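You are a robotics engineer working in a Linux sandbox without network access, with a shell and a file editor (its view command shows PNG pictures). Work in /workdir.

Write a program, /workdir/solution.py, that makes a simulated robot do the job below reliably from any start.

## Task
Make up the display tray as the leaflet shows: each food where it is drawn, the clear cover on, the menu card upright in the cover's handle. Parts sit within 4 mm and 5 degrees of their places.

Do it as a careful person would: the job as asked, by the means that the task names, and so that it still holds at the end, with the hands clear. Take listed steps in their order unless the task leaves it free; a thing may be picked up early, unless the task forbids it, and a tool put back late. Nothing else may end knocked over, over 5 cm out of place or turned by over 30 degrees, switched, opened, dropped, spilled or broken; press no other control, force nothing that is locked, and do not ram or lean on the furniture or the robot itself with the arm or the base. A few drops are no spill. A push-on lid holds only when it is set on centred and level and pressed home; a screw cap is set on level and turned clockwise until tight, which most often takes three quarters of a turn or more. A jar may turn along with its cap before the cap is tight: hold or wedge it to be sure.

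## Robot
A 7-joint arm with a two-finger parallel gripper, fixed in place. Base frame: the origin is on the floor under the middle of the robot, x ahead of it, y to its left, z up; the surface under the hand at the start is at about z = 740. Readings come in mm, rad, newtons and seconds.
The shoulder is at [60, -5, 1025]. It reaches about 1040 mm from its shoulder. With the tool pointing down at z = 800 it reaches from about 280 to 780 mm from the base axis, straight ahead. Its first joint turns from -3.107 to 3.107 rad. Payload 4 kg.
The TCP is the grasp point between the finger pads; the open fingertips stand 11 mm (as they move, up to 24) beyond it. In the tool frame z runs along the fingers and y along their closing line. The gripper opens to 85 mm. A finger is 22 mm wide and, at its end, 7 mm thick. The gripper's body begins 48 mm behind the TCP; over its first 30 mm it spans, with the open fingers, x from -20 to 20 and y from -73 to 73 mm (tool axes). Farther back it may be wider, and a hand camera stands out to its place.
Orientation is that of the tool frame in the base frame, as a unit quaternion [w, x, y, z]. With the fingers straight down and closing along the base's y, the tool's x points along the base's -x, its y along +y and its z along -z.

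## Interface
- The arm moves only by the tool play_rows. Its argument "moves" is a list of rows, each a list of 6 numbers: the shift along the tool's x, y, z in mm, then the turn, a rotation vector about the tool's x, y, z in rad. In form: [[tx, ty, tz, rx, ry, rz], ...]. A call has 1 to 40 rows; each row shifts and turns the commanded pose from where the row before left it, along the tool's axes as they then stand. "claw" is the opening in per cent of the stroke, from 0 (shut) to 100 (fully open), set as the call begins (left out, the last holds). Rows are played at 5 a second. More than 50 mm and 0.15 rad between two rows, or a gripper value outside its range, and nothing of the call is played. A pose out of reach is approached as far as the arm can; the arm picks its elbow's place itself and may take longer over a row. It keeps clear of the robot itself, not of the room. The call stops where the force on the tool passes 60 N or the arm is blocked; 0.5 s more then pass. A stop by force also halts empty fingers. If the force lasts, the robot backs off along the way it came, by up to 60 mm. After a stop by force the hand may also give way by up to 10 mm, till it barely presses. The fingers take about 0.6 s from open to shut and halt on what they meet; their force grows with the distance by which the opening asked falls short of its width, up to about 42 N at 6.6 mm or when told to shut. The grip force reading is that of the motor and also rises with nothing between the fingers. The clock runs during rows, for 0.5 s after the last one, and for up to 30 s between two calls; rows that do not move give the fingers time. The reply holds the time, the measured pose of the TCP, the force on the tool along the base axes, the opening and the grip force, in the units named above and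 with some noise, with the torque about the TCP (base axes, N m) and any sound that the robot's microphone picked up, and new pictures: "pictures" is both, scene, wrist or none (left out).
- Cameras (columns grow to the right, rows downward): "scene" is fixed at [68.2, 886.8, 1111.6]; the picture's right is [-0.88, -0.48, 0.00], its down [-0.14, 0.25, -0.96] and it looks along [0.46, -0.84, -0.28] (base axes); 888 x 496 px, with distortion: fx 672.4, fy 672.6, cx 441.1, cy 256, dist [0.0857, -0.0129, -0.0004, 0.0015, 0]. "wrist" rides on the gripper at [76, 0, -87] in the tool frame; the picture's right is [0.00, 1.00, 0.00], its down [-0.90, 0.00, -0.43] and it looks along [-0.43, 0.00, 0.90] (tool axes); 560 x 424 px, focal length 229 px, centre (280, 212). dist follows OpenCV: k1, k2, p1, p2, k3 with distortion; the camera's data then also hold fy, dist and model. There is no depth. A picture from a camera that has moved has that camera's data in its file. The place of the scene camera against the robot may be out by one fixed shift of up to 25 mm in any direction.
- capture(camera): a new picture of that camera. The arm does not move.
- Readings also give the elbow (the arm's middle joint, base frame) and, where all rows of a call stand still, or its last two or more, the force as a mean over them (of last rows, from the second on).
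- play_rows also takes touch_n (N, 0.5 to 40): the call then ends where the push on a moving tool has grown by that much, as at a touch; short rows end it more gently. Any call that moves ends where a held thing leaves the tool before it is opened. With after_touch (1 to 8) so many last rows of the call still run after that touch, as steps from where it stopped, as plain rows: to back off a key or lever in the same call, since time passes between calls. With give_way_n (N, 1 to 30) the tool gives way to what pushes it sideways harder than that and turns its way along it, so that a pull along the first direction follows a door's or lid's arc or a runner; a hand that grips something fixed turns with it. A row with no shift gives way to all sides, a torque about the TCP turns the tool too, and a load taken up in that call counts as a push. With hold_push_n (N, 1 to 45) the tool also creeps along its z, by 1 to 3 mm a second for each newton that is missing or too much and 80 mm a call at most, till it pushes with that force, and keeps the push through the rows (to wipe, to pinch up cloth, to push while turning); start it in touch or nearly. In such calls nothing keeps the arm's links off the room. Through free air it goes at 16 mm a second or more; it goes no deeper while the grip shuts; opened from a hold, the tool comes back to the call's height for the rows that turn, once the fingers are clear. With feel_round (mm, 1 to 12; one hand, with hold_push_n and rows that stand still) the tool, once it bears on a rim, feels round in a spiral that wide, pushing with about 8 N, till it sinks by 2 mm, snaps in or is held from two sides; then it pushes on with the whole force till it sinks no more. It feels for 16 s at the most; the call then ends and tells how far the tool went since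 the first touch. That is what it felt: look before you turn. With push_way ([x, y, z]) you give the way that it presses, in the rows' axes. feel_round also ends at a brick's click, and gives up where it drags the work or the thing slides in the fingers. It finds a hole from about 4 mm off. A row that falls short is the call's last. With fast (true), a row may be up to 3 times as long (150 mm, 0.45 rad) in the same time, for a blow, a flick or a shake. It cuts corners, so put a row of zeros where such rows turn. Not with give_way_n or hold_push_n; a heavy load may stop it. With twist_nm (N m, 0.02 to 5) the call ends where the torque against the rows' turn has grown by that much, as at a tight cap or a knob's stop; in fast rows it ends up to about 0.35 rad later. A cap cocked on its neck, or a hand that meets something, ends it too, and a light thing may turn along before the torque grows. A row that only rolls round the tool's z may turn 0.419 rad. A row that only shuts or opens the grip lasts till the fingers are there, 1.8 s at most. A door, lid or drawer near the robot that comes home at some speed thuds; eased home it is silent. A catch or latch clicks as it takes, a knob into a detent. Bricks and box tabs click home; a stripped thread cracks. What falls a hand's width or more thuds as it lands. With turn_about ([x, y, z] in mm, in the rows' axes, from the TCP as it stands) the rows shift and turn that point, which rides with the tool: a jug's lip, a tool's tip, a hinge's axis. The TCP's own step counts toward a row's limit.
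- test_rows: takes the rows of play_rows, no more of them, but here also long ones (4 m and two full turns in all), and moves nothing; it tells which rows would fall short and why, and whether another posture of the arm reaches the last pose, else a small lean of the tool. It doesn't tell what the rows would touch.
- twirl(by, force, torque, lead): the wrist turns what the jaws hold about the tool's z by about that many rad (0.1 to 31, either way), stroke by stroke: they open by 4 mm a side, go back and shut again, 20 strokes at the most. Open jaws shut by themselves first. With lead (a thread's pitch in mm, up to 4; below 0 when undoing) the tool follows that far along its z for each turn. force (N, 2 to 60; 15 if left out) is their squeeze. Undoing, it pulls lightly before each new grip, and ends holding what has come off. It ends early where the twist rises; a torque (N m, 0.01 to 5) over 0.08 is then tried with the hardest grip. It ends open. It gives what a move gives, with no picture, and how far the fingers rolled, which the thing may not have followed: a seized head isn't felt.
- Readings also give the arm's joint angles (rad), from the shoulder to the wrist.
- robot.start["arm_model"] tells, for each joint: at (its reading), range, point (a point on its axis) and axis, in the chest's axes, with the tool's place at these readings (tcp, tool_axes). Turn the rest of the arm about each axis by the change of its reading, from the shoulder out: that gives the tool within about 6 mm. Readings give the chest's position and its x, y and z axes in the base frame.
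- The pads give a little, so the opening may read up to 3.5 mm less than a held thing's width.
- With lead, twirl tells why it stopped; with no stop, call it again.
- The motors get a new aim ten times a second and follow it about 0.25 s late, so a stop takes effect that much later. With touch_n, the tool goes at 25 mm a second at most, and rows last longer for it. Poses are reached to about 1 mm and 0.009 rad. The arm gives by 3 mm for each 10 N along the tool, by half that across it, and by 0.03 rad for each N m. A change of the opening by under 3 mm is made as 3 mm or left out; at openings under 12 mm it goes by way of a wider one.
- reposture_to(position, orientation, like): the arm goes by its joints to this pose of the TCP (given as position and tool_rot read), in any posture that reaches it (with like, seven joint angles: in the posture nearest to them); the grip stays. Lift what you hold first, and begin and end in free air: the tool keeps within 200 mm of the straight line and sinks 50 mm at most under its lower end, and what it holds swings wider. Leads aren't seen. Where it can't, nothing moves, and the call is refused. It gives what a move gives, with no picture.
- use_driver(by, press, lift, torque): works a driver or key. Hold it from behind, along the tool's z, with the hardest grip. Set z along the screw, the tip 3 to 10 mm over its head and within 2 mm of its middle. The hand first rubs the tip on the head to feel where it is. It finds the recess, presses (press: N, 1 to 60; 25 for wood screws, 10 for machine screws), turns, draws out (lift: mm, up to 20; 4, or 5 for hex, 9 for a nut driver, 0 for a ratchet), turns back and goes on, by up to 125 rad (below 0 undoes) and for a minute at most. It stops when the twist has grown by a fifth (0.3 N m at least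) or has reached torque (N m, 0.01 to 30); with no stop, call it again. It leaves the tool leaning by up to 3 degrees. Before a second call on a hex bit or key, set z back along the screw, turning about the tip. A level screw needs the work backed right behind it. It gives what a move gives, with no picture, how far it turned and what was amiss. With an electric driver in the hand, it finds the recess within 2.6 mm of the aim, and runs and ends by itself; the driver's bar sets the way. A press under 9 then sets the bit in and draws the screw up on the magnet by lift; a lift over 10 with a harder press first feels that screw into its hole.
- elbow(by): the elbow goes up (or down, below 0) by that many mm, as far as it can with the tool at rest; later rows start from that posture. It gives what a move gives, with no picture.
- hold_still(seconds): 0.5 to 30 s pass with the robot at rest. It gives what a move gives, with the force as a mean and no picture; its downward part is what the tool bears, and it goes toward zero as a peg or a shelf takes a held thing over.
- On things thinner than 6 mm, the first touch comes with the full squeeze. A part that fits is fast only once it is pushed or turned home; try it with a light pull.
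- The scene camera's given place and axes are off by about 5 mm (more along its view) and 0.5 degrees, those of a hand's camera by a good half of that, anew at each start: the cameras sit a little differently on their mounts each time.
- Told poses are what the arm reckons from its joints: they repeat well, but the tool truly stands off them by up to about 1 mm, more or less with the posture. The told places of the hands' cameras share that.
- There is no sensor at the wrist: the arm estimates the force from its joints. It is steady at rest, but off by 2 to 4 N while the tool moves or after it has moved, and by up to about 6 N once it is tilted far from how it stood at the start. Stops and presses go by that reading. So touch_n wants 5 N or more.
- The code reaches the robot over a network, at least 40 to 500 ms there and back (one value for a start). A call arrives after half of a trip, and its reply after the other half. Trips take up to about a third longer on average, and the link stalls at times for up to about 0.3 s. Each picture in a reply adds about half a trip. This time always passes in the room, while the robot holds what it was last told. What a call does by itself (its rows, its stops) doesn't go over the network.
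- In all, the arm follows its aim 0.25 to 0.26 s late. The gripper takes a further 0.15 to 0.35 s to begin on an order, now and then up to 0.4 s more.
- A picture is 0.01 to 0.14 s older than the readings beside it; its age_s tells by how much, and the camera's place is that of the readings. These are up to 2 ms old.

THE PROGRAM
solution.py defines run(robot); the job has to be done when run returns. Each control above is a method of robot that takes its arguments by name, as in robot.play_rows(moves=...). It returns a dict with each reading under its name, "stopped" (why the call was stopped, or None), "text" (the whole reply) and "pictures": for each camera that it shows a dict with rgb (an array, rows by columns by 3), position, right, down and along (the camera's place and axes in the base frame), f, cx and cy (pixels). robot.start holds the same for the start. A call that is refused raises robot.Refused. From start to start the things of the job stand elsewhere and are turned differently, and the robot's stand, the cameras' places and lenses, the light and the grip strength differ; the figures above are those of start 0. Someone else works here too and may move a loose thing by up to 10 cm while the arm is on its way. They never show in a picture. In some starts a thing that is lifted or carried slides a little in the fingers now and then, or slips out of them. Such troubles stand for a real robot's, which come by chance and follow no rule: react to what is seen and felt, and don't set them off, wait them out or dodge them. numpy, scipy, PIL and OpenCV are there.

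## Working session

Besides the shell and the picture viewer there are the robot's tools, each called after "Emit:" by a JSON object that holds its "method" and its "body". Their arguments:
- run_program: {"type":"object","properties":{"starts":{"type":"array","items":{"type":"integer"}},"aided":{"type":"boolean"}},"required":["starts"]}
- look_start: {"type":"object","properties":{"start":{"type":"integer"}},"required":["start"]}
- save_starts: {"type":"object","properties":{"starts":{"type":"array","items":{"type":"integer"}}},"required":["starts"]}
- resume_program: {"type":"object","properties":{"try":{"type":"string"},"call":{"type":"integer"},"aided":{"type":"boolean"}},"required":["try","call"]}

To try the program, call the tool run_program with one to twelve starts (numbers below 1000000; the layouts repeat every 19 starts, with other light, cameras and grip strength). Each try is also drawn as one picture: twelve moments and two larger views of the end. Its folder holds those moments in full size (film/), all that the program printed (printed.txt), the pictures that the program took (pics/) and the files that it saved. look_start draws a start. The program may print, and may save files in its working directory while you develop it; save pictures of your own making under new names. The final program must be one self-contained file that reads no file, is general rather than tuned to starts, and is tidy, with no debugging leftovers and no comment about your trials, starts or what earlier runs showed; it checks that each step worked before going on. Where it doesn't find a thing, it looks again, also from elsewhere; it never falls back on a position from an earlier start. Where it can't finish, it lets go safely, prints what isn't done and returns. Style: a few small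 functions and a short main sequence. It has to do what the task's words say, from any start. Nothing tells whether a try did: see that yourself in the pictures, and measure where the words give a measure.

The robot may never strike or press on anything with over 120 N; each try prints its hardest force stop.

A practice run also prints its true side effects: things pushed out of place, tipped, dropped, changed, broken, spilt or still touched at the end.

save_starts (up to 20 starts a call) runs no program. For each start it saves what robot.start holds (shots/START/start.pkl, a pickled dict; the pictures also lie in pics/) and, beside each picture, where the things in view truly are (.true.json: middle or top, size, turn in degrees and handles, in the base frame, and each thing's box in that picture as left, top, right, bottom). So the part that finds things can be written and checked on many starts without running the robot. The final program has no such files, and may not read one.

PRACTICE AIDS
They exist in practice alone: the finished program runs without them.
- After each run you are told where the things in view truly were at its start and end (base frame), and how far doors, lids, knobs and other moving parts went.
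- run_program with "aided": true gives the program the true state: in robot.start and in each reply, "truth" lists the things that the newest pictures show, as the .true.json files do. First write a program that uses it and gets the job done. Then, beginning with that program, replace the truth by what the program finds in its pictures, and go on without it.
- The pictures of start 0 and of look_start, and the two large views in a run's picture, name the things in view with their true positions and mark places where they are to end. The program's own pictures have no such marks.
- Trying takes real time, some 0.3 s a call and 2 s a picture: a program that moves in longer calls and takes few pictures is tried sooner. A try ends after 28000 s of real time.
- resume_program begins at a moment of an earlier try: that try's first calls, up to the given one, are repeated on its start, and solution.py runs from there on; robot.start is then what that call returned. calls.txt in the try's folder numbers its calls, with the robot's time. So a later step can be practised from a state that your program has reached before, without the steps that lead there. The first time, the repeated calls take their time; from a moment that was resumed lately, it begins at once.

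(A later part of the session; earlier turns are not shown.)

View /workdir/v/show.png

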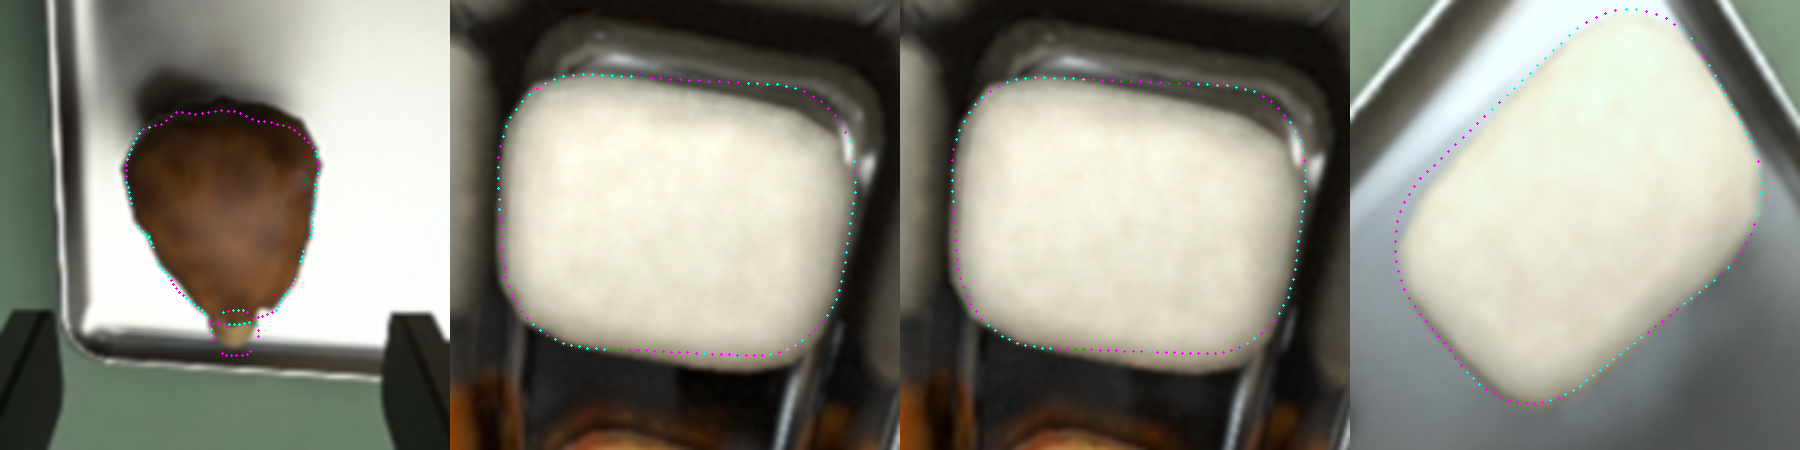

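```bash
cd /workdir && wc -l prog.py && sed -n 1,420p prog.py
```

```text
813 prog.py
"""Makes up the display tray as its leaflet shows: the foods, then the cover, then the menu card.

Lengths are in mm, angles in degrees. A pose is x, y, z, yaw, roll, pitch. A thing's origin is the
middle of its underside; a hand pose without roll and pitch has the fingers straight down.
"""
from collections import namedtuple
from itertools import product

import cv2
import numpy as np
from scipy.spatial.transform import Rotation

TABLE = 740
SHOULDER = np.array([60, 0, 1025])
WRIST = 309.5                        # from the wrist's centre to the TCP
REACH = 724                          # from the shoulder to the wrist's centre
CAMERA = np.array([76, 0, -87])      # in the tool frame
HOME = np.array([450., 0, 1080, 0, 0, 20])
STROKE = 85
TRIES = 8


class Unfinished(Exception):
    """A step cannot be done."""


class Slipped(Exception):
    """The held thing has left the fingers."""


# ---------------------------------------------------------------- geometry

def wrap(angle, period=360):
    return (angle + period / 2) % period - period / 2


def pose_of(x=0, y=0, z=0, yaw=0, roll=0, pitch=0):
    return np.array([x, y, z, yaw, roll, pitch], float)


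def turn(yaw, roll=0, pitch=0):
    return Rotation.from_euler('ZXY', [yaw, roll, pitch], degrees=True).as_matrix()


def placed(points, pose):
    return points @ turn(*pose[3:]).T + pose[:3]


def within(base, local):
    """A pose given in the frame of a level base, in the robot's frame."""
    return np.r_[placed(local[:3], base), base[3] + local[3], local[4:]]


def relative(base, pose):
    """The inverse of within."""
    return np.r_[(pose[:3] - base[:3]) @ turn(*base[3:]), pose[3] - base[3], pose[4:]]


def apart(a, b):
    return np.linalg.norm(a[:2] - b[:2])


def azimuth(point):
    return np.degrees(np.arctan2(point[1] - SHOULDER[1], point[0] - SHOULDER[0]))


def evenly(corners, step):
    """A closed polygon as evenly spaced points."""
    loop = np.vstack([corners, corners[:1]])
    way = np.r_[0, np.cumsum(np.linalg.norm(np.diff(loop, axis=0), axis=1))]
    at = np.linspace(0, way[-1], int(way[-1] / step), endpoint=False)
    return np.c_[np.interp(at, way, loop[:, 0]), np.interp(at, way, loop[:, 1])]


def oblong(a, b, radius, x=0, y=0, step=2):
    """The outline of a rounded rectangle with the half sides a and b."""
    t = np.linspace(0, np.pi / 2, 7)
    arc = np.c_[a - radius + radius * np.cos(t), b - radius + radius * np.sin(t)]
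    return evenly(np.vstack([arc, arc[::-1] * [-1, 1], -arc, arc[::-1] * [1, -1]]), step) + [x, y]


def star(radii, x=0):
    """An outline from its radii, counter-clockwise from the x axis."""
    t = np.arange(len(radii)) * 2 * np.pi / len(radii)
    return evenly(np.c_[np.cos(t), np.sin(t)] * np.array(radii)[:, None], 1.5) + [x, 0]


def solid(outline, *levels):
    """Copies of an outline, stacked at the given (height, scale) levels."""
    middle = outline.mean(0)
    return np.array([np.c_[middle + (outline - middle) * scale, np.full(len(outline), z)] for z, scale in levels])


# ---------------------------------------------------------------- the things and the leaflet

# shape: solids, each with the kind of edge that it shows; floor: where it stands at first; period: its
# symmetry about z; tint: log(red / green), log(blue / green) in a band that wide inside its outline
Look = namedtuple('Look', 'shape floor period tint band contrast slack', defaults=[99, .5, (5, 5, 0, 10, 0, 0)])
# width between the pads, opening that holds it unharmed, play on letting go, yaw of the hand,
# x and z of the point between the pads, height of the fingertips
Hold = namedtuple('Hold', 'width squeeze play yaw x z tips')

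FRITTER_RADII = [
    24.9, 26.8, 27.1, 27.3, 26.8, 26.9, 26.3, 25.5, 25.2, 25.3, 24.3, 26.2, 26.4, 27.8, 28.4, 27.9, 27.8, 28.9, 28.5, 27.9,
    27.8, 26.6, 27.2, 25.6, 26.5, 26.8, 25.9, 25.6, 25.8, 25.4, 24.6, 25.1, 25.6, 24.5, 25.4, 25.9, 27.7, 27.2, 27.1, 25.5]
CHICKEN_RADII = [
    30.7, 30.9, 29.7, 29.8, 27.0, 25.7, 24.3, 22.8, 22.9, 22.5, 22.3, 23.1, 24.0, 26.4, 28.7, 28.8, 29.0, 28.0, 27.0, 28.4,
    28.5, 28.2, 30.1, 29.0, 30.5, 29.1, 27.9, 25.9, 24.0, 22.9, 20.4, 19.5, 20.0, 20.4, 20.4, 21.5, 22.9, 24.1, 25.7, 30.4]
STEEL = (.01, -.03)
LOOKS = {
    'tray': Look([(solid(oblong(147.8, 107.8, 18, step=3), (45, 1)), 'steel')], TABLE, 180, STEEL),
    'card': Look([(solid(oblong(49.8, 21.8, 1), (-7, 1), (-4, 1)), 'steel')], TABLE + 8, 180, STEEL, 8, 1.5),  # by its stand
    'cover': Look([(solid(oblong(153.6, 113.6, 25, step=5), (1.5, 1), (12, 1)), 'blue'),
                   (solid(oblong(44, 11, .5), (42, 1), (72, 1)), 'blue')],
                  TABLE, 180, (-.4, .42), 8, .5, (8, 8, 8, 5, 2, 2)),
    'fritter': Look([(solid(star(FRITTER_RADII), (0, .66), (4.2, .94), (11, 1), (17.5, .9), (22, .5)), 'warm')],
                    TABLE + 4, 360, (.41, -.58)),
    'rice': Look([(solid(oblong(39.2, 27.4, 19), (0, .76), (6, .87), (19, 1), (32, .87), (38, .76)), 'any')],
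                 TABLE + 4, 180, (.02, -.08)),
    'chicken': Look([(solid(star(CHICKEN_RADII, -6), (0, .72), (6.2, .82), (15.5, 1), (24, .89), (30, .5)), 'warm'),
                     (solid(oblong(5.5, 6.5, 4, 30.6, 1.3), (11, .7), (16, 1), (21, .7)), 'any')],
                    TABLE + 4, 360, (.35, -.33)),
    'tempeh': Look([(solid(oblong(29.4, 13.1, 7.7), (0, .8), (3.3, .89), (9.5, 1), (15.7, .89), (19, .8)), 'warm')],
                   TABLE + 4, 180, (.3, -.57)),
    'melon': Look([(solid(oblong(20.5, 26.6, 1), (.5, 1), (25.5, 1)), 'any'),
                   (solid(oblong(20.3, 23, 1, y=-3.5), (.5, 1), (25.5, 1)), 'warm')], TABLE + 4, 360, (.9, .05)),
    'corn': Look([(solid(star([21.7, 23.2] * 14), (3.7, 1), (31, 1), (34, .95)), 'warm')], TABLE + 4, 360 / 14, (.15, -.75)),
}
WELLS = [(solid(oblong(*well, step=5), (45, 1)), 'dark') for well in (
    (82.8, 50.4, 20, -53.8, 46.2), (50.4, 50.4, 50.4, 86.2, 46),
    (44.2, 42.1, 20, -92.4, -54.5), (41.4, 42.1, 20, 0, -54.5), (44.2, 42.1, 20, 92.4, -54.5))]
CARD_HEADINGS = [(placed(solid(oblong(34.3, 7.5, .5, y=52.5), (1.5, 1)), pose_of(yaw=yaw, roll=90)), 'warm')
                 for yaw in (0, 180)]
MELON_RIND = solid(oblong(16, .5, .5, y=22.5), (25.5, 1))
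HOLDS = {
    'fritter': Hold(50, 44, 2.5, -5, 0, 11, 5),
    'rice': Hold(54, 49, 2.5, 0, 0, 19, 8),
    'chicken': Hold(46, 42.3, 2.5, -2, -7, 15, 6),
    'tempeh': Hold(26, 22.3, 2.5, 0, 0, 9.5, 5),
    'melon': Hold(41, 36.3, 2.5, 90, 0, 15, 8),
    'corn': Hold(46, 41, 2.5, 0, 0, 20, 12),
    'cover': Hold(22, 0, 16, 0, 0, 60, 48),
    'card': Hold(3, 0, 20, 0, 0, 47, 35),
}

# The foods in the leaflet's order, with their places in the tray. The tray's x runs along it, its y
# toward the long and the round well.
FOODS = {
    'fritter': pose_of(-13.2, 43.3, 3, 90),
    'rice': pose_of(-88, 43, 3, 90),
    'chicken': pose_of(84, 44.3, 3, 150),
    'inner tempeh': pose_of(-89, -34, 3),
    'outer tempeh': pose_of(-89, -66, 3),
    'melon': pose_of(89, -51, 3, 180),
    'corn': pose_of(0, -51, 3, 180 / 14),
}
# No finger fits between the two tempeh, nor between them and the wall: the inner one is set down
# short of its place and slid there, the outer one is let go just over its place.
LANDINGS = {'inner tempeh': pose_of(y=-12), 'outer tempeh': pose_of(z=13)}
COVER_ON_TRAY = pose_of(z=37)
CARD_IN_COVER = pose_of(z=58)


def kind(name):
    return name.split()[-1]


# ---------------------------------------------------------------- seeing

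class View:
    """A picture of the hand camera. The mount's error and the white balance are common to all views."""
    mount = np.zeros(6)
    balance = np.ones(3)

    def __init__(self, picture, gap, holding):
        self.rgb = cv2.GaussianBlur(picture['rgb'].astype(np.float32), (0, 0), .6)
        u, _, vt = np.linalg.svd(np.array([picture[k] for k in ('right', 'down', 'along')]).T)
        self.axes, self.place, self.f = u @ vt, np.array(picture['position']), picture['f']
        self.centre = np.array([picture['cx'], picture['cy']]) - .5
        self.gap, self.holding = gap, holding

    def project(self, points, mount=None):
        mount = View.mount if mount is None else mount
        seen = ((points - self.place) @ self.axes - mount[:3]) @ turn(*mount[3:])
        return seen[..., :2] / np.maximum(seen[..., 2:], 1) * self.f + self.centre

    def sample(self, pixels):
        rgb = cv2.remap(self.rgb, pixels.astype(np.float32), None, cv2.INTER_CUBIC, borderMode=cv2.BORDER_REPLICATE)
        return np.maximum(rgb, 0) * View.balance

    def shows(self, pixels):
        """Which pixels lie in the picture and clear of the fingers."""
        side, row = np.abs(pixels[..., 0] - self.centre[0]), pixels[..., 1]
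        beside = side - .95 * self.gap
        between = (beside < -7) & (not self.holding)
        return (side < 275) & (row > 3) & (row < np.select([between, beside < 30], [340, 238], 250 + beside / 2))


def hue(rgb):
    shade = np.log(rgb + 8)
    return shade[..., ::2] - shade[..., 1:2]


def white_balance(views):
    """Gains that give the green table top its usual hue."""
    rgb = np.concatenate([view.rgb[:240:4, ::4].reshape(-1, 3) for view in views])
    green = (hue(rgb).sum(1) < -.2) & (rgb[:, 1] > 25)
    if not green.any():
        return np.ones(3)
    red, blue = np.exp([-.16, -.15] - np.median(hue(rgb[green]), 0))
    return np.array([red, 1, blue])


def plan_view(look, view, z, step):
    """The view as seen from above at height z: the grid, its edges' directions and its likeness to the tint."""
    grid = view.place[:2] + step * (np.indices((400, 400))[::-1].transpose(1, 2, 0) - 200)
    pixels = view.project(np.dstack([grid, np.full(grid.shape[:2], z)]))
    rgb, tint = view.sample(pixels), np.array(look.tint)
    depth = np.clip(hue(rgb) @ tint / (tint @ tint), .6, 1.3)[..., None]
    like = np.exp(-((hue(rgb) - depth * tint) ** 2).sum(2) / (.07 + .08 * np.linalg.norm(tint)) ** 2)
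    layers = cv2.GaussianBlur(np.dstack([rgb, 100 * like]), (0, 0), 1)
    slope = np.gradient(layers, axis=1) + 1j * np.gradient(layers, axis=0)
    edge = (slope ** 2).sum(2) / ((np.abs(slope) ** 2).sum(2) + 150)
    field = np.dstack([edge.real, edge.imag, like]) * view.shows(pixels)[..., None]
    return grid, cv2.GaussianBlur(field.astype(np.float32), (0, 0), .7)


def stencil(outline, band, contrast):
    """Weights for a plan view's three layers that answer to an outline (in grid steps)."""
    half = int(np.abs(outline).max()) + 8
    mask = cv2.fillPoly(np.zeros((2 * half + 1,) * 2, np.uint8), [np.int32((outline + half) * 16)], 1, shift=4)
    depth = cv2.distanceTransform(mask, cv2.DIST_L2, 5) - cv2.distanceTransform(1 - mask, cv2.DIST_L2, 5)
    soft = cv2.GaussianBlur(mask.astype(np.float32), (0, 0), .8)
    rim = (np.gradient(soft, axis=1) + 1j * np.gradient(soft, axis=0)) ** 2
    rim /= np.abs(rim).sum()
    inner, outer = (depth > 0) & (depth < band + 1), (depth < -1) & (depth > -6)
    return np.float32([rim.real, rim.imag, inner / inner.sum() - contrast * outer / outer.sum()])


def search(look, view, floor):
    """The three rough poses, with their scores, at which a thing's outline and tint match a view best."""
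    rings = look.shape[0][0]
    outline = rings[len(rings) // 2]
    size, z = np.linalg.norm(outline[:, :2], axis=1).max(), floor + outline[0, 2]
    step = max(size / 36, (view.place[2] - z) / view.f)
    grid, field = plan_view(look, view, z, step)
    yaws = np.arange(0, look.period, 150 * step / size)
    scores = [sum(cv2.filter2D(field[..., k], -1, weights, borderType=cv2.BORDER_CONSTANT) for k, weights in
                  enumerate(stencil((outline @ turn(yaw).T)[:, :2] / step, look.band / step, look.contrast))) for yaw in yaws]
    best, found = np.max(scores, 0), []
    for _ in range(3):
        at = np.unravel_index(best.argmax(), best.shape)
        found.append((float(best[at]), pose_of(*grid[at], floor, yaws[np.argmax([s[at] for s in scores])])))
        best[np.linalg.norm(grid - grid[at], axis=2) < .8 * size] = -1
    return found


def edge_offsets(view, pixels, normals, cue, span):
    """How many pixels out along each normal the best edge of that kind lies; NaN where there is none."""
    steps = np.arange(-span - 2.5, span + 2.6, .25)
    line = view.sample(pixels[:, None] + normals[:, None] * steps[:, None])
    drop = line[:, 6:-14] - line[:, 14:-6]
    strength = np.linalg.norm(drop, axis=2)
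    if cue in ('steel', 'dark'):
        strength = drop @ ((2, -4, 2) if cue == 'steel' else (-.6, -.6, -.6))
    elif cue in ('warm', 'blue'):
        warmth = (line[..., 0] - line[..., 2]) / (line.sum(2) + 30)
        strength *= np.clip((warmth[:, :-20] - warmth[:, 20:]) / (.16 if cue == 'warm' else -.12), 0, 1)
    best = strength.argmax(1)
    return np.where((strength.max(1) > 10) & (best > 0) & (best < strength.shape[1] - 1), steps[10:-10][best], np.nan)


def match(shape, pose, view, span):
    """One row for each point of a shape's outline in a view: the point, its pixel, normal and edge offset."""
    rows = [np.zeros((0, 8))]
    for rings, cue in shape:
        pixels = view.project(placed(rings, pose))
        along = (np.roll(pixels, -1, 1) - np.roll(pixels, 1, 1)).mean(0)
        normals = along[:, ::-1] * [-1, 1] / (np.linalg.norm(along, axis=1, keepdims=True) + 1e-9)
        facing = ((pixels - pixels.mean(1, keepdims=True)) * normals).sum() > 0
        outermost = (pixels * normals).sum(2).argmax(0), np.arange(len(normals))
        seen = view.shows(pixels[outermost])
        if facing and seen.any():
            points, pixels, normals = rings[outermost][seen], pixels[outermost][seen], normals[seen]
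            rows.append(np.c_[points, pixels, normals, edge_offsets(view, pixels, normals, cue, span)])
    return np.vstack(rows)


def agreement(shape, pose, view, within_pixels):
    """The share of an outline in a view that lies near edges."""
    offsets = match(shape, pose, view, within_pixels + 1)[:, 7]
    return np.sum(np.abs(offsets) < within_pixels) / max(len(offsets), 1)


def support(rows, pose, view):
    """The share of an outline that lies on edges, in the direction where that share is least."""
    hit = np.abs(rows[:, 7]) < .6 + .5 * view.f / np.linalg.norm(pose[:3] - view.place)
    moved = view.project(placed(rows[:, :3], pose)[:, None] + [[0, 0, 0], [1, 0, 0], [0, 1, 0]])
    normals = ((moved[:, 1:] - moved[:, :1]) * rows[:, None, 5:7]).sum(2)
    normals /= np.linalg.norm(normals, axis=1, keepdims=True) + 1e-9
    have, full = normals[hit].T @ normals[hit], normals.T @ normals + 2 * np.eye(2)
    return np.linalg.eigvals(np.linalg.solve(full, have)).real.min()


def fit(shape, guess, views, slack, spans=(6, 6, 4, 4, 2.5, 2, 2)):
    """Draws a shape onto the edges in some views; returns its pose and its support in the worst view.

    slack tells how far each number of the pose may be out. Six more numbers free the camera's mount too.
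    """
    start = np.r_[guess, View.mount]
    free, x = np.flatnonzero(slack), start.copy()
    stiffness = np.array(slack, float)[free] ** -2

    def misses(x):
        return np.concatenate([((view.project(placed(m[:, :3], x[:6]), x[6:]) - m[:, 3:5]) * m[:, 5:7]).sum(1) - m[:, 7]
                               for view, m in zip(views, found)])

    for span in spans:
        matches = [match(shape, x[:6], view, span) for view in views]
        found = [m[np.isfinite(m[:, 7])] for m in matches]
        miss, step = misses(x), np.zeros(len(free))
        slope = np.array([(misses(x + .05 * np.eye(12)[k]) - miss) / .05 for k in free]).T
        for _ in range(5):
            weighted = slope.T / (1 + ((miss + slope @ step) / (span / 4)) ** 2)
            step = -np.linalg.solve(weighted @ slope + np.diag(stiffness), weighted @ miss + stiffness * (x - start)[free])
        x[free] += step
        View.mount = x[6:].copy()
    return x[:6], min(support(m, x[:6], view) for view, m in zip(views, matches))


def right_way_round(name, pose, view):
    """Tells the melon's two ends apart: the one with the rind is less red."""
    rind, flesh = (hue(view.sample(view.project(placed(MELON_RIND * [1, side, 1], pose))))[..., 0].mean() for side in (1, -1))
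    return name != 'melon' or flesh > rind


# ---------------------------------------------------------------- moving

def tool_axes(hand):
    return turn(hand[3], 180 + hand[4], hand[5])


def wrist(hand):
    return hand[:3] - WRIST * tool_axes(hand)[:, 2]


def stretch(hand):
    return np.linalg.norm(wrist(hand) - SHOULDER)


def twist(hand):
    return wrap(hand[3] - azimuth(wrist(hand)))


def effort(hand):
    """How awkward a hand pose is for the arm."""
    out, twisted = stretch(raised(hand, 20)), abs(twist(hand))
    return ((hand[4] / 3) ** 2 + (hand[5] / 12) ** 2 + 3 * max(0, out - REACH) + max(0, 290 - out) / 10
            + twisted / 30 + max(0, twisted - 135) / 2)


def raised(hand, height):
    """The hand moved up in the plane of its pads."""
    return np.r_[hand[:3] + turn(*hand[3:5]) @ [0, 0, height], hand[3:]]


def hand_at(pose, tool_point):
    """The hand with a pose's angles that has this point of the tool frame at the pose's place."""
    return np.r_[pose[:3] - tool_axes(pose) @ tool_point, pose[3:]]


def leaned(pose, tool_point=(0, 0, 0)):
    """As hand_at, with the fingers leaning away from the robot as far as its reach asks."""
    away = np.radians(azimuth(pose) - pose[3])
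    for lean in range(45):
        hand = hand_at(pose + lean * pose_of(roll=np.sin(away), pitch=np.cos(away)), tool_point)
        if stretch(hand) <= REACH + 3:
            break
    return hand


def waypoints(start, end, step):
    """Hand poses along a straight line, turning the way that does not wind the wrist up."""
    start, end = (np.r_[hand[:3], azimuth(wrist(hand)) + twist(hand), hand[4:] @ turn(hand[3])[:2, :2]]
                  for hand in (start, end))
    count = max(np.linalg.norm((end - start)[:3]) / step, np.linalg.norm((end - start)[3:]) / 6.5)
    return [np.r_[at[:4], turn(at[3])[:2, :2] @ at[4:]] for at in np.linspace(start, end, int(count) + 2)]


def row(a, b):
    axes = tool_axes(a)
    return np.r_[(b - a)[:3] @ axes, Rotation.from_matrix(axes.T @ tool_axes(b)).as_rotvec()].tolist()


class Arm:
    """The robot's controls in terms of hand poses. hand is the pose that the next rows start from."""

    def __init__(self, robot):
        self.robot, self.asked, self.holding = robot, STROKE, False
        self.note(robot.start)

    def note(self, reply, aim=None):
        """Takes in a reply and tells whether the hand is at its aim."""
        w, x, y, z = reply['tool_rot']
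        angles = (Rotation.from_quat([x, y, z, w]) * Rotation.from_quat([1, 0, 0, 0])).as_euler('ZXY', degrees=True)
        hand = np.r_[reply['position'], angles * [1, 1, -1]]
        self.gap, self.push, self.stopped = reply['finger_gap'], reply['wrist_force'][2], reply.get('stopped') or ''
        self.pinching = self.gap > 1 and (reply['grip_force'] > .45 or self.gap > self.asked + 1.5)
        there = (aim is not None and not self.stopped and np.linalg.norm((hand - aim)[:3]) < 8
                 and np.abs(wrap(hand - aim)[3:]).max() < 3)
        self.hand = aim if there else hand
        return there

    def home(self):
        """Rises and takes up a posture with the elbow high and the wrist unwound."""
        self.go(leaned(self.hand + pose_of(z=max(0, 980 - self.hand[2]))))
        x, y, z, w = Rotation.from_matrix(tool_axes(HOME)).as_quat().tolist()
        self.note(self.robot.reposture_to(position=HOME[:3].tolist(), orientation=[w, x, y, z],
                                          like=[0, .3, 0, 1.4, 0, 1.3, 0]), HOME)
```

```bash
cd /workdir && sed -n 420,900p prog.py
```

```text
    def play(self, rows, aim, gap=None, **options):
        if gap is not None:
            self.asked, self.holding, options['claw'] = gap, False, 100 * gap / STROKE
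        there = self.note(self.robot.play_rows(moves=rows, **options), aim)
        if self.holding and not self.pinching:
            self.note(self.robot.hold_still(seconds=1), self.hand)
            if not self.pinching:
                raise Slipped
        return there

    def go(self, hand, step=45, **options):
        """Moves in a straight line, step mm a row, and tells whether the hand got there."""
        for _ in range(4):
            way = waypoints(self.hand, hand, step)
            part = way[:41]
            there = self.play(list(map(row, part, part[1:])), part[-1], **options)
            if there and len(part) == len(way):
                return True
            if not there and 'left the tool' not in self.stopped:
                break
        return False

    def travel(self, hand, gap=None):
        """Goes to a pose in free air, by way of home if the straight way fails."""
        if not self.go(leaned(hand), gap=gap):
            self.home()
            above = hand + pose_of(z=max(0, 950 - hand[2]))
            if not (self.go(leaned(above), gap=gap) and self.go(leaned(hand), 5, touch_n=15)):
                raise Unfinished('the arm does not get to where it is needed')

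    def lower(self, hand, step, force):
        """Goes down till it is there or touches something; returns the height that is left."""
        self.go(hand, step, touch_n=force)
        return self.hand[2] - hand[2]

    def feel_down(self, depth, force):
        """Sinks in small steps, reading the force at rest, and tells whether it came to press that hard."""
        pushes = []
        for _ in np.arange(0, depth, .7):
            aim = raised(self.hand, -.7)
            self.play([row(self.hand, aim), [0] * 6, [0] * 6], aim)
            pushes.append(self.push)
            if pushes[-1] - pushes[min(1, len(pushes) - 1)] > force:
                return True
        return False

    def grip(self, gap):
        self.play([[0] * 6] * 8, self.hand, gap)

    def look(self, hand=None):
        if hand is not None:
            self.travel(hand)
        return View(self.robot.capture(camera='wrist')['pictures']['wrist'], self.gap, self.holding)


def grip_pose(hold, yaw, roll, pitch):
    """The hand on a thing, in the thing's frame."""
    fingertips = np.sqrt(57.5 ** 2 - (hold.width / 2 - 5.5) ** 2) - 33
    tips = max(hold.tips, 3 + 11 * abs(np.sin(np.radians(pitch))))
    depth = fingertips - (hold.z - tips) / np.cos(np.radians(pitch))
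    return hand_at(pose_of(hold.x, 0, hold.z, hold.yaw + yaw, roll, pitch), (0, 0, depth))


def easiest_grip(hold, period, pose, side, pitch, like=None):
    """The least effort and its grip among those that a thing's symmetry allows, rolled if reach asks for it."""
    options = []
    for yaw in side + np.arange(0, 359, period):
        outward = np.sign(wrap(azimuth(pose) - pose[3] - hold.yaw - yaw))
        for roll in range(0, 25, 2):
            grip = grip_pose(hold, yaw, outward * roll, pitch)
            hand = within(pose, grip)
            if stretch(raised(hand, 20)) <= REACH:
                break
        turning = 0 if like is None else abs(wrap(hand[3] - like[3])) / 20
        options.append((effort(hand) + turning, grip))
    return best(options)


def plan_grip(hold, period, source, target):
    """How to take a thing and how to let it go again, as hand poses in its frame."""
    plans = []
    for side, pitch in product((0, 180), range(-12, 25, 3)):
        first, take = easiest_grip(hold, period, source, side, pitch)
        second, give = easiest_grip(hold, period, target, side, pitch, within(source, take))
        plans.append((first + second, (take, give)))
    return best(plans)[1]


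def best(options):
    """The (cost, option) pair with the least cost."""
    return min(options, key=lambda option: option[0])


# ---------------------------------------------------------------- finding

class Scene:
    """Finds things and keeps their last poses, with the views that showed them."""

    def __init__(self, arm):
        self.arm, self.poses, self.views, self.overview = arm, {}, {}, []

    def survey(self, radius):
        self.arm.home()
        self.overview = [self.arm.look(within(pose_of(*SHOULDER, yaw), pose_of(radius, 0, 65, pitch=28)))
                         for yaw in range(-70, 71, 35)]
        View.balance = white_balance(self.overview)

    def look_over(self, name, pose, yaw=None, higher=0):
        """A view from straight above a thing, with the hand at that yaw or else at the easiest one."""
        sight = CAMERA + ((-85, 0, 295 + higher) if name in ('tray', 'cover') else (0, 0, 190))
        yaws = azimuth(pose) + np.arange(-135, 136, 45) if yaw is None else [yaw]
        hands = [leaned(pose_of(*pose[:3], yaw), sight) for yaw in yaws]
        return self.arm.look(min(hands, key=effort))

    def is_free(self, name, pose):
        """Whether no other food is known to lie there."""
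        return name not in FOODS or all(apart(pose, self.poses[other]) > 15
                                        for other in FOODS if other != name and other in self.poses)

    def sightings(self, name):
        """The three likeliest places of a thing by the survey."""
        look, places = LOOKS[kind(name)], []
        found = [sighting for view in self.overview for sighting in search(look, view, look.floor)]
        for score, pose in sorted(found, key=lambda sighting: -sighting[0]):
            fresh = all(apart(pose, other) > 40 for other in places)
            if score > .7 and fresh and stretch(pose) < 950 and self.is_free(name, pose):
                places.append(pose)
        return places[:3]

    def guesses(self, name):
        """Where to look for a thing: at its last place, by the last survey, then by new ones."""
        if name in self.poses:
            yield self.poses[name]
        elif self.overview:
            yield from self.sightings(name)
        for radius in (480, 390):
            self.survey(radius)
            yield from self.sightings(name)

    def recognise(self, name, view, guess):
        """A thing's pose in a close view, or None."""
        look, found = LOOKS[kind(name)], []
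        for (score, rough), flip in product(search(look, view, guess[2]), np.arange(0, look.period, 180)):
            pose, share = fit(look.shape, rough + pose_of(yaw=flip), [view], look.slack)
            if share > .3 and score + share > 1.35 and self.is_free(name, pose) and right_way_round(name, pose, view):
                found.append((apart(pose, guess) / 200 - score - share, pose))
        return best(found)[1] if found else None

    def spot(self, name, guess, yaw=None):
        """Looks for a thing near a guess till it is seen from straight above; tells whether it is."""
        for _ in range(3):
            view = self.look_over(name, guess, yaw)
            pose = self.recognise(name, view, guess)
            if pose is None:
                break
            if apart(pose, guess) < 20:
                last = self.poses.get(name, pose)
                pose[3] = last[3] + wrap(pose[3] - last[3], LOOKS[kind(name)].period)
                self.poses[name], self.views[name] = pose, view
                return True
            guess = pose
        return False

    def find(self, name):
        if not any(self.spot(name, guess) for guess in self.guesses(name)):
            raise Unfinished(f'the {name} is not to be seen')
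        return self.poses[name]

    def confirm(self, name, views, least):
        """Refines a thing's pose in these views, if they show it where it was."""
        look = LOOKS[kind(name)]
        pose, share = fit(look.shape, self.poses[name], views, look.slack)
        still = share > least and apart(pose, self.poses[name]) < 4
        if still:
            self.poses[name] = pose
        return still

    def in_tray(self, name):
        return name in FOODS and np.all(np.abs(relative(self.poses['tray'], self.poses[name])[:2]) < (150, 110))

    def find_on_tray(self, name):
        """A thing's pose in the tray's frame, both from one view where it shows them."""
        pose = self.find(name)
        if self.in_tray(name) and not self.confirm('tray', [self.views[name]], .5):
            self.find('tray')
        return relative(self.poses['tray'], pose)

    def calibrate(self):
        """Finds the tray and, from four views of it, how the camera really sits on the hand."""
        shape = LOOKS['tray'].shape
        for guess in self.guesses('tray'):
            views = [self.look_over('tray', guess, azimuth(guess) + yaw, higher)
                     for yaw, higher in ((-135, 0), (-45, -45), (45, 20), (135, -25))]
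            View.mount = np.zeros(6)
            pose, share = fit(shape, guess, views, (20, 20, 0, 5, 0, 0, 4, 4, 4, .4, .4, .4), (14, 10, 6, 4, 2.5, 2, 2))
            if share > .3:
                ways = [pose, pose + pose_of(yaw=180)]
                self.poses['tray'] = max(ways, key=lambda way: sum(agreement(WELLS, way, view, 2) for view in views))
                return
            View.mount = np.zeros(6)
        raise Unfinished('the tray is not to be seen')

    def find_card_on_cover(self):
        """The card's pose in the cover's frame, from its heading as seen from either side, or None."""
        cover = self.find('cover')
        yaw = azimuth(cover) + wrap(cover[3] - azimuth(cover), 180)
        views = [self.arm.look(leaned(pose_of(*cover[:3], yaw), CAMERA + (-10, side, 235))) for side in (-90, 90)]
        self.confirm('cover', views, .3)
        cover, found = self.poses['cover'], []
        for z, roll in product((0, 6, 12), (-5, 0, 5)):
            card, _ = fit(CARD_HEADINGS, within(cover, CARD_IN_COVER + pose_of(z=z, roll=roll)), views, (5, 1, 5, 3, 3, 0))
            found.append((-min(agreement(CARD_HEADINGS, card, view, 2) for view in views), card))
        doubt, card = best(found)
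        return relative(cover, card) if doubt < -.6 else None


# ---------------------------------------------------------------- the steps

def misfit(name, seen, place):
    """How far a thing is off its place, as a share of the 4 mm and 5 degrees allowed."""
    off = seen - place
    return max(np.linalg.norm(off[:3]) / 4, abs(wrap(off[3], LOOKS[kind(name)].period)) / 5)


def pick_up(arm, scene, name, take):
    """Closes the hand on a thing, unless it has moved or something is in the way."""
    hold, cramped = HOLDS[kind(name)], scene.in_tray(name)
    opening = hold.width + hold.play + (3.5 if cramped else 11.5)
    arm.travel(raised(within(scene.poses[name], take), 60), opening)
    if not cramped and not scene.confirm(name, [arm.look()], .35):
        return False
    hand = within(scene.poses[name], take)
    arm.travel(raised(hand, 45))
    if arm.lower(hand, 5, 10) < 4:
        if opening > hold.width + 7:
            arm.grip(hold.width + 3.5)
        arm.grip(hold.squeeze)
        arm.holding = arm.pinching and arm.gap < hold.width + 5
        if arm.holding:
            return True
        arm.grip(opening)
    arm.travel(raised(arm.hand, 60))
    return False


def set_down(arm, hold, hand, insist=False):
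    """Lowers the held thing and lets it go, unless something stops it well above its place."""
    press = 4 if hold.squeeze == 0 else -.5
    if arm.hand[2] < hand[2] + 17 or arm.lower(raised(hand, 17), 5, 8) < 2:
        arm.lower(raised(hand, -press), 2, 7)
    if arm.hand[2] > hand[2] + 11 and not insist:
        arm.travel(raised(arm.hand, 55))
        return False
    arm.grip(hold.width + hold.play)
    arm.go(raised(arm.hand, 30), 10)
    arm.travel(raised(arm.hand, 30))
    return True


def carry(arm, scene, hold, base, hand):
    """Takes the held thing low over to the base, checks that this is still there, and sets it down.

    hand is the pose for letting go, in the base's frame. Where the thing meets a rim, it is tried a little aside.
    """
    arm.go(raised(arm.hand, 25), 8)
    arm.travel(raised(arm.hand, 50))
    for aside in ((0, 0), (0, 1.5), (0, -1.5), (2.5, 0), (-2.5, 0)):
        arm.travel(raised(within(scene.poses[base], hand), 70))
        view = arm.look()
        there = scene.confirm(base, [view], .35) if base == 'cover' else agreement(LOOKS[base].shape, scene.poses[base], view, 5) > .7
        if not (there or scene.spot(base, scene.poses[base], arm.hand[3])):
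            break
        aim = within(scene.poses[base], hand + pose_of(*aside))
        arm.travel(raised(aim, 55))
        if set_down(arm, hold, aim):
            return True
    return False


def move(arm, scene, name, base, place):
    """Moves a thing to a place on the base and tells whether it was let go there. If not, it is put back."""
    hold, source, target = HOLDS[kind(name)], scene.poses[name], within(scene.poses[base], place)
    take, give = plan_grip(hold, LOOKS[kind(name)].period, source, target)
    if not pick_up(arm, scene, name, take):
        return False
    origin = arm.hand
    try:
        if carry(arm, scene, hold, base, within(place, give)):
            scene.poses[name] = within(scene.poses[base], FOODS.get(name, place))
            return True
        arm.travel(raised(origin, 75))
        set_down(arm, hold, origin, insist=True)
    except Slipped:
        scene.poses[name] = pose_of(*arm.hand[:2], *source[2:4])
        arm.grip(hold.width + hold.play)
        arm.travel(raised(arm.hand, 60))
    scene.find(base)
    return False


def slide(arm, scene, name, place, force):
    """Lays the fingertips lightly on a thing's top and slides it to its place on the tray."""
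    look, source, target = LOOKS[kind(name)], scene.poses[name] * [1, 1, 1, 1, 0, 0], within(scene.poses['tray'], place)
    target[3] = source[3] + wrap(target[3] - source[3], look.period)
    top = max((rings[-1].mean(0) for rings, _ in look.shape), key=lambda point: point[2])
    touches = [hand_at(pose_of(*top, yaw, 0, pitch), (-6 if pitch else 0, 0, 24.5))
               for yaw, pitch in product(range(0, 360, 90), range(0, 25, 3))]
    touch = min(touches, key=lambda touch: effort(within(source, touch)))
    arm.travel(raised(within(source, touch), 60), 8)
    if arm.lower(raised(within(source, touch), 5), 5, 6) < 2 and arm.feel_down(11, force):
        arm.go(np.r_[within(target, touch)[:2], arm.hand[2], within(target, touch)[3:]], 2)
        scene.poses[name] = target
    arm.go(raised(arm.hand, 60), 15)


def place_food(arm, scene, name, leeway):
    """Brings a food to its place and corrects it till it is well within what is allowed."""
    place = FOODS[name]
    for attempt in range(TRIES):
        seen = scene.find_on_tray(name)
        if name == 'corn' and attempt > 2:
            seen[3] = place[3]       # it is round: only its kernels tell its turn
        off = misfit(name, seen, place)
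        if off < min(leeway + .06 * attempt, .95):
            return
        if off < 5:
            slide(arm, scene, name, place, 2.6)
        else:
            move(arm, scene, name, 'tray', place + LANDINGS.get(name, 0))
    raise Unfinished(f'the {name} does not come to its place')


def place_cover(arm, scene):
    """Sets the cover on the tray, again and again till it is all the way down, and centres it."""
    scene.find('tray')
    for attempt in range(TRIES):
        seen = scene.find_on_tray('cover')
        off, level = misfit('cover', seen, COVER_ON_TRAY), np.abs(seen[4:]).max() < 1.3
        if level and off < .35 + .08 * attempt:
            return
        if level and off < 1.5:
            slide(arm, scene, 'cover', COVER_ON_TRAY, 4)
        else:
            move(arm, scene, 'cover', 'tray', COVER_ON_TRAY)
    raise Unfinished('the cover does not sit on the tray')


def place_card(arm, scene):
    """Takes the card by its faces from its stand to the slot in the cover's handle."""
    for _ in range(TRIES):
        scene.find('card')
        if move(arm, scene, 'card', 'cover', CARD_IN_COVER):
            return
    raise Unfinished('the card does not come out of its stand')


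def straighten_card(arm, scene):
    """Pinches the card upright and into the middle of its slot till it stays so."""
    hold = HOLDS['card']
    for attempt in range(TRIES):
        seen = scene.find_card_on_cover()
        if seen is None:
            raise Unfinished('the card is not in the handle')
        x, _, z, _, lean, _ = seen - CARD_IN_COVER
        if np.hypot(x, z) < 1.7 + .2 * attempt and abs(lean) < 3 + .2 * attempt:
            return
        source, target = (within(scene.poses['cover'], CARD_IN_COVER + pose_of(along, -.13 * lean)) for along in (x, 0))
        grip = plan_grip(hold, 180, source, target)[0]
        arm.travel(raised(within(source, grip), 45), hold.width + hold.play)
        if arm.lower(within(source, grip), 5, 10) < 4:
            arm.grip(hold.squeeze)
            arm.go(within(target, grip), 2)
            arm.grip(hold.width + hold.play)
        arm.travel(raised(arm.hand, 60))
    raise Unfinished('the card does not stand upright')


def run(robot):
    arm = Arm(robot)
    scene = Scene(arm)
    try:
        scene.calibrate()
        for name in FOODS:
            place_food(arm, scene, name, .45)
        for name in FOODS:
            place_food(arm, scene, name, .75)
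        place_cover(arm, scene)
        place_card(arm, scene)
        straighten_card(arm, scene)
        print('The tray is made up.')
    except (Unfinished, robot.Refused) as trouble:
        print(f'Not done: {trouble}.')
    arm.go(leaned(arm.hand + pose_of(z=max(0, 1000 - arm.hand[2]))))
```

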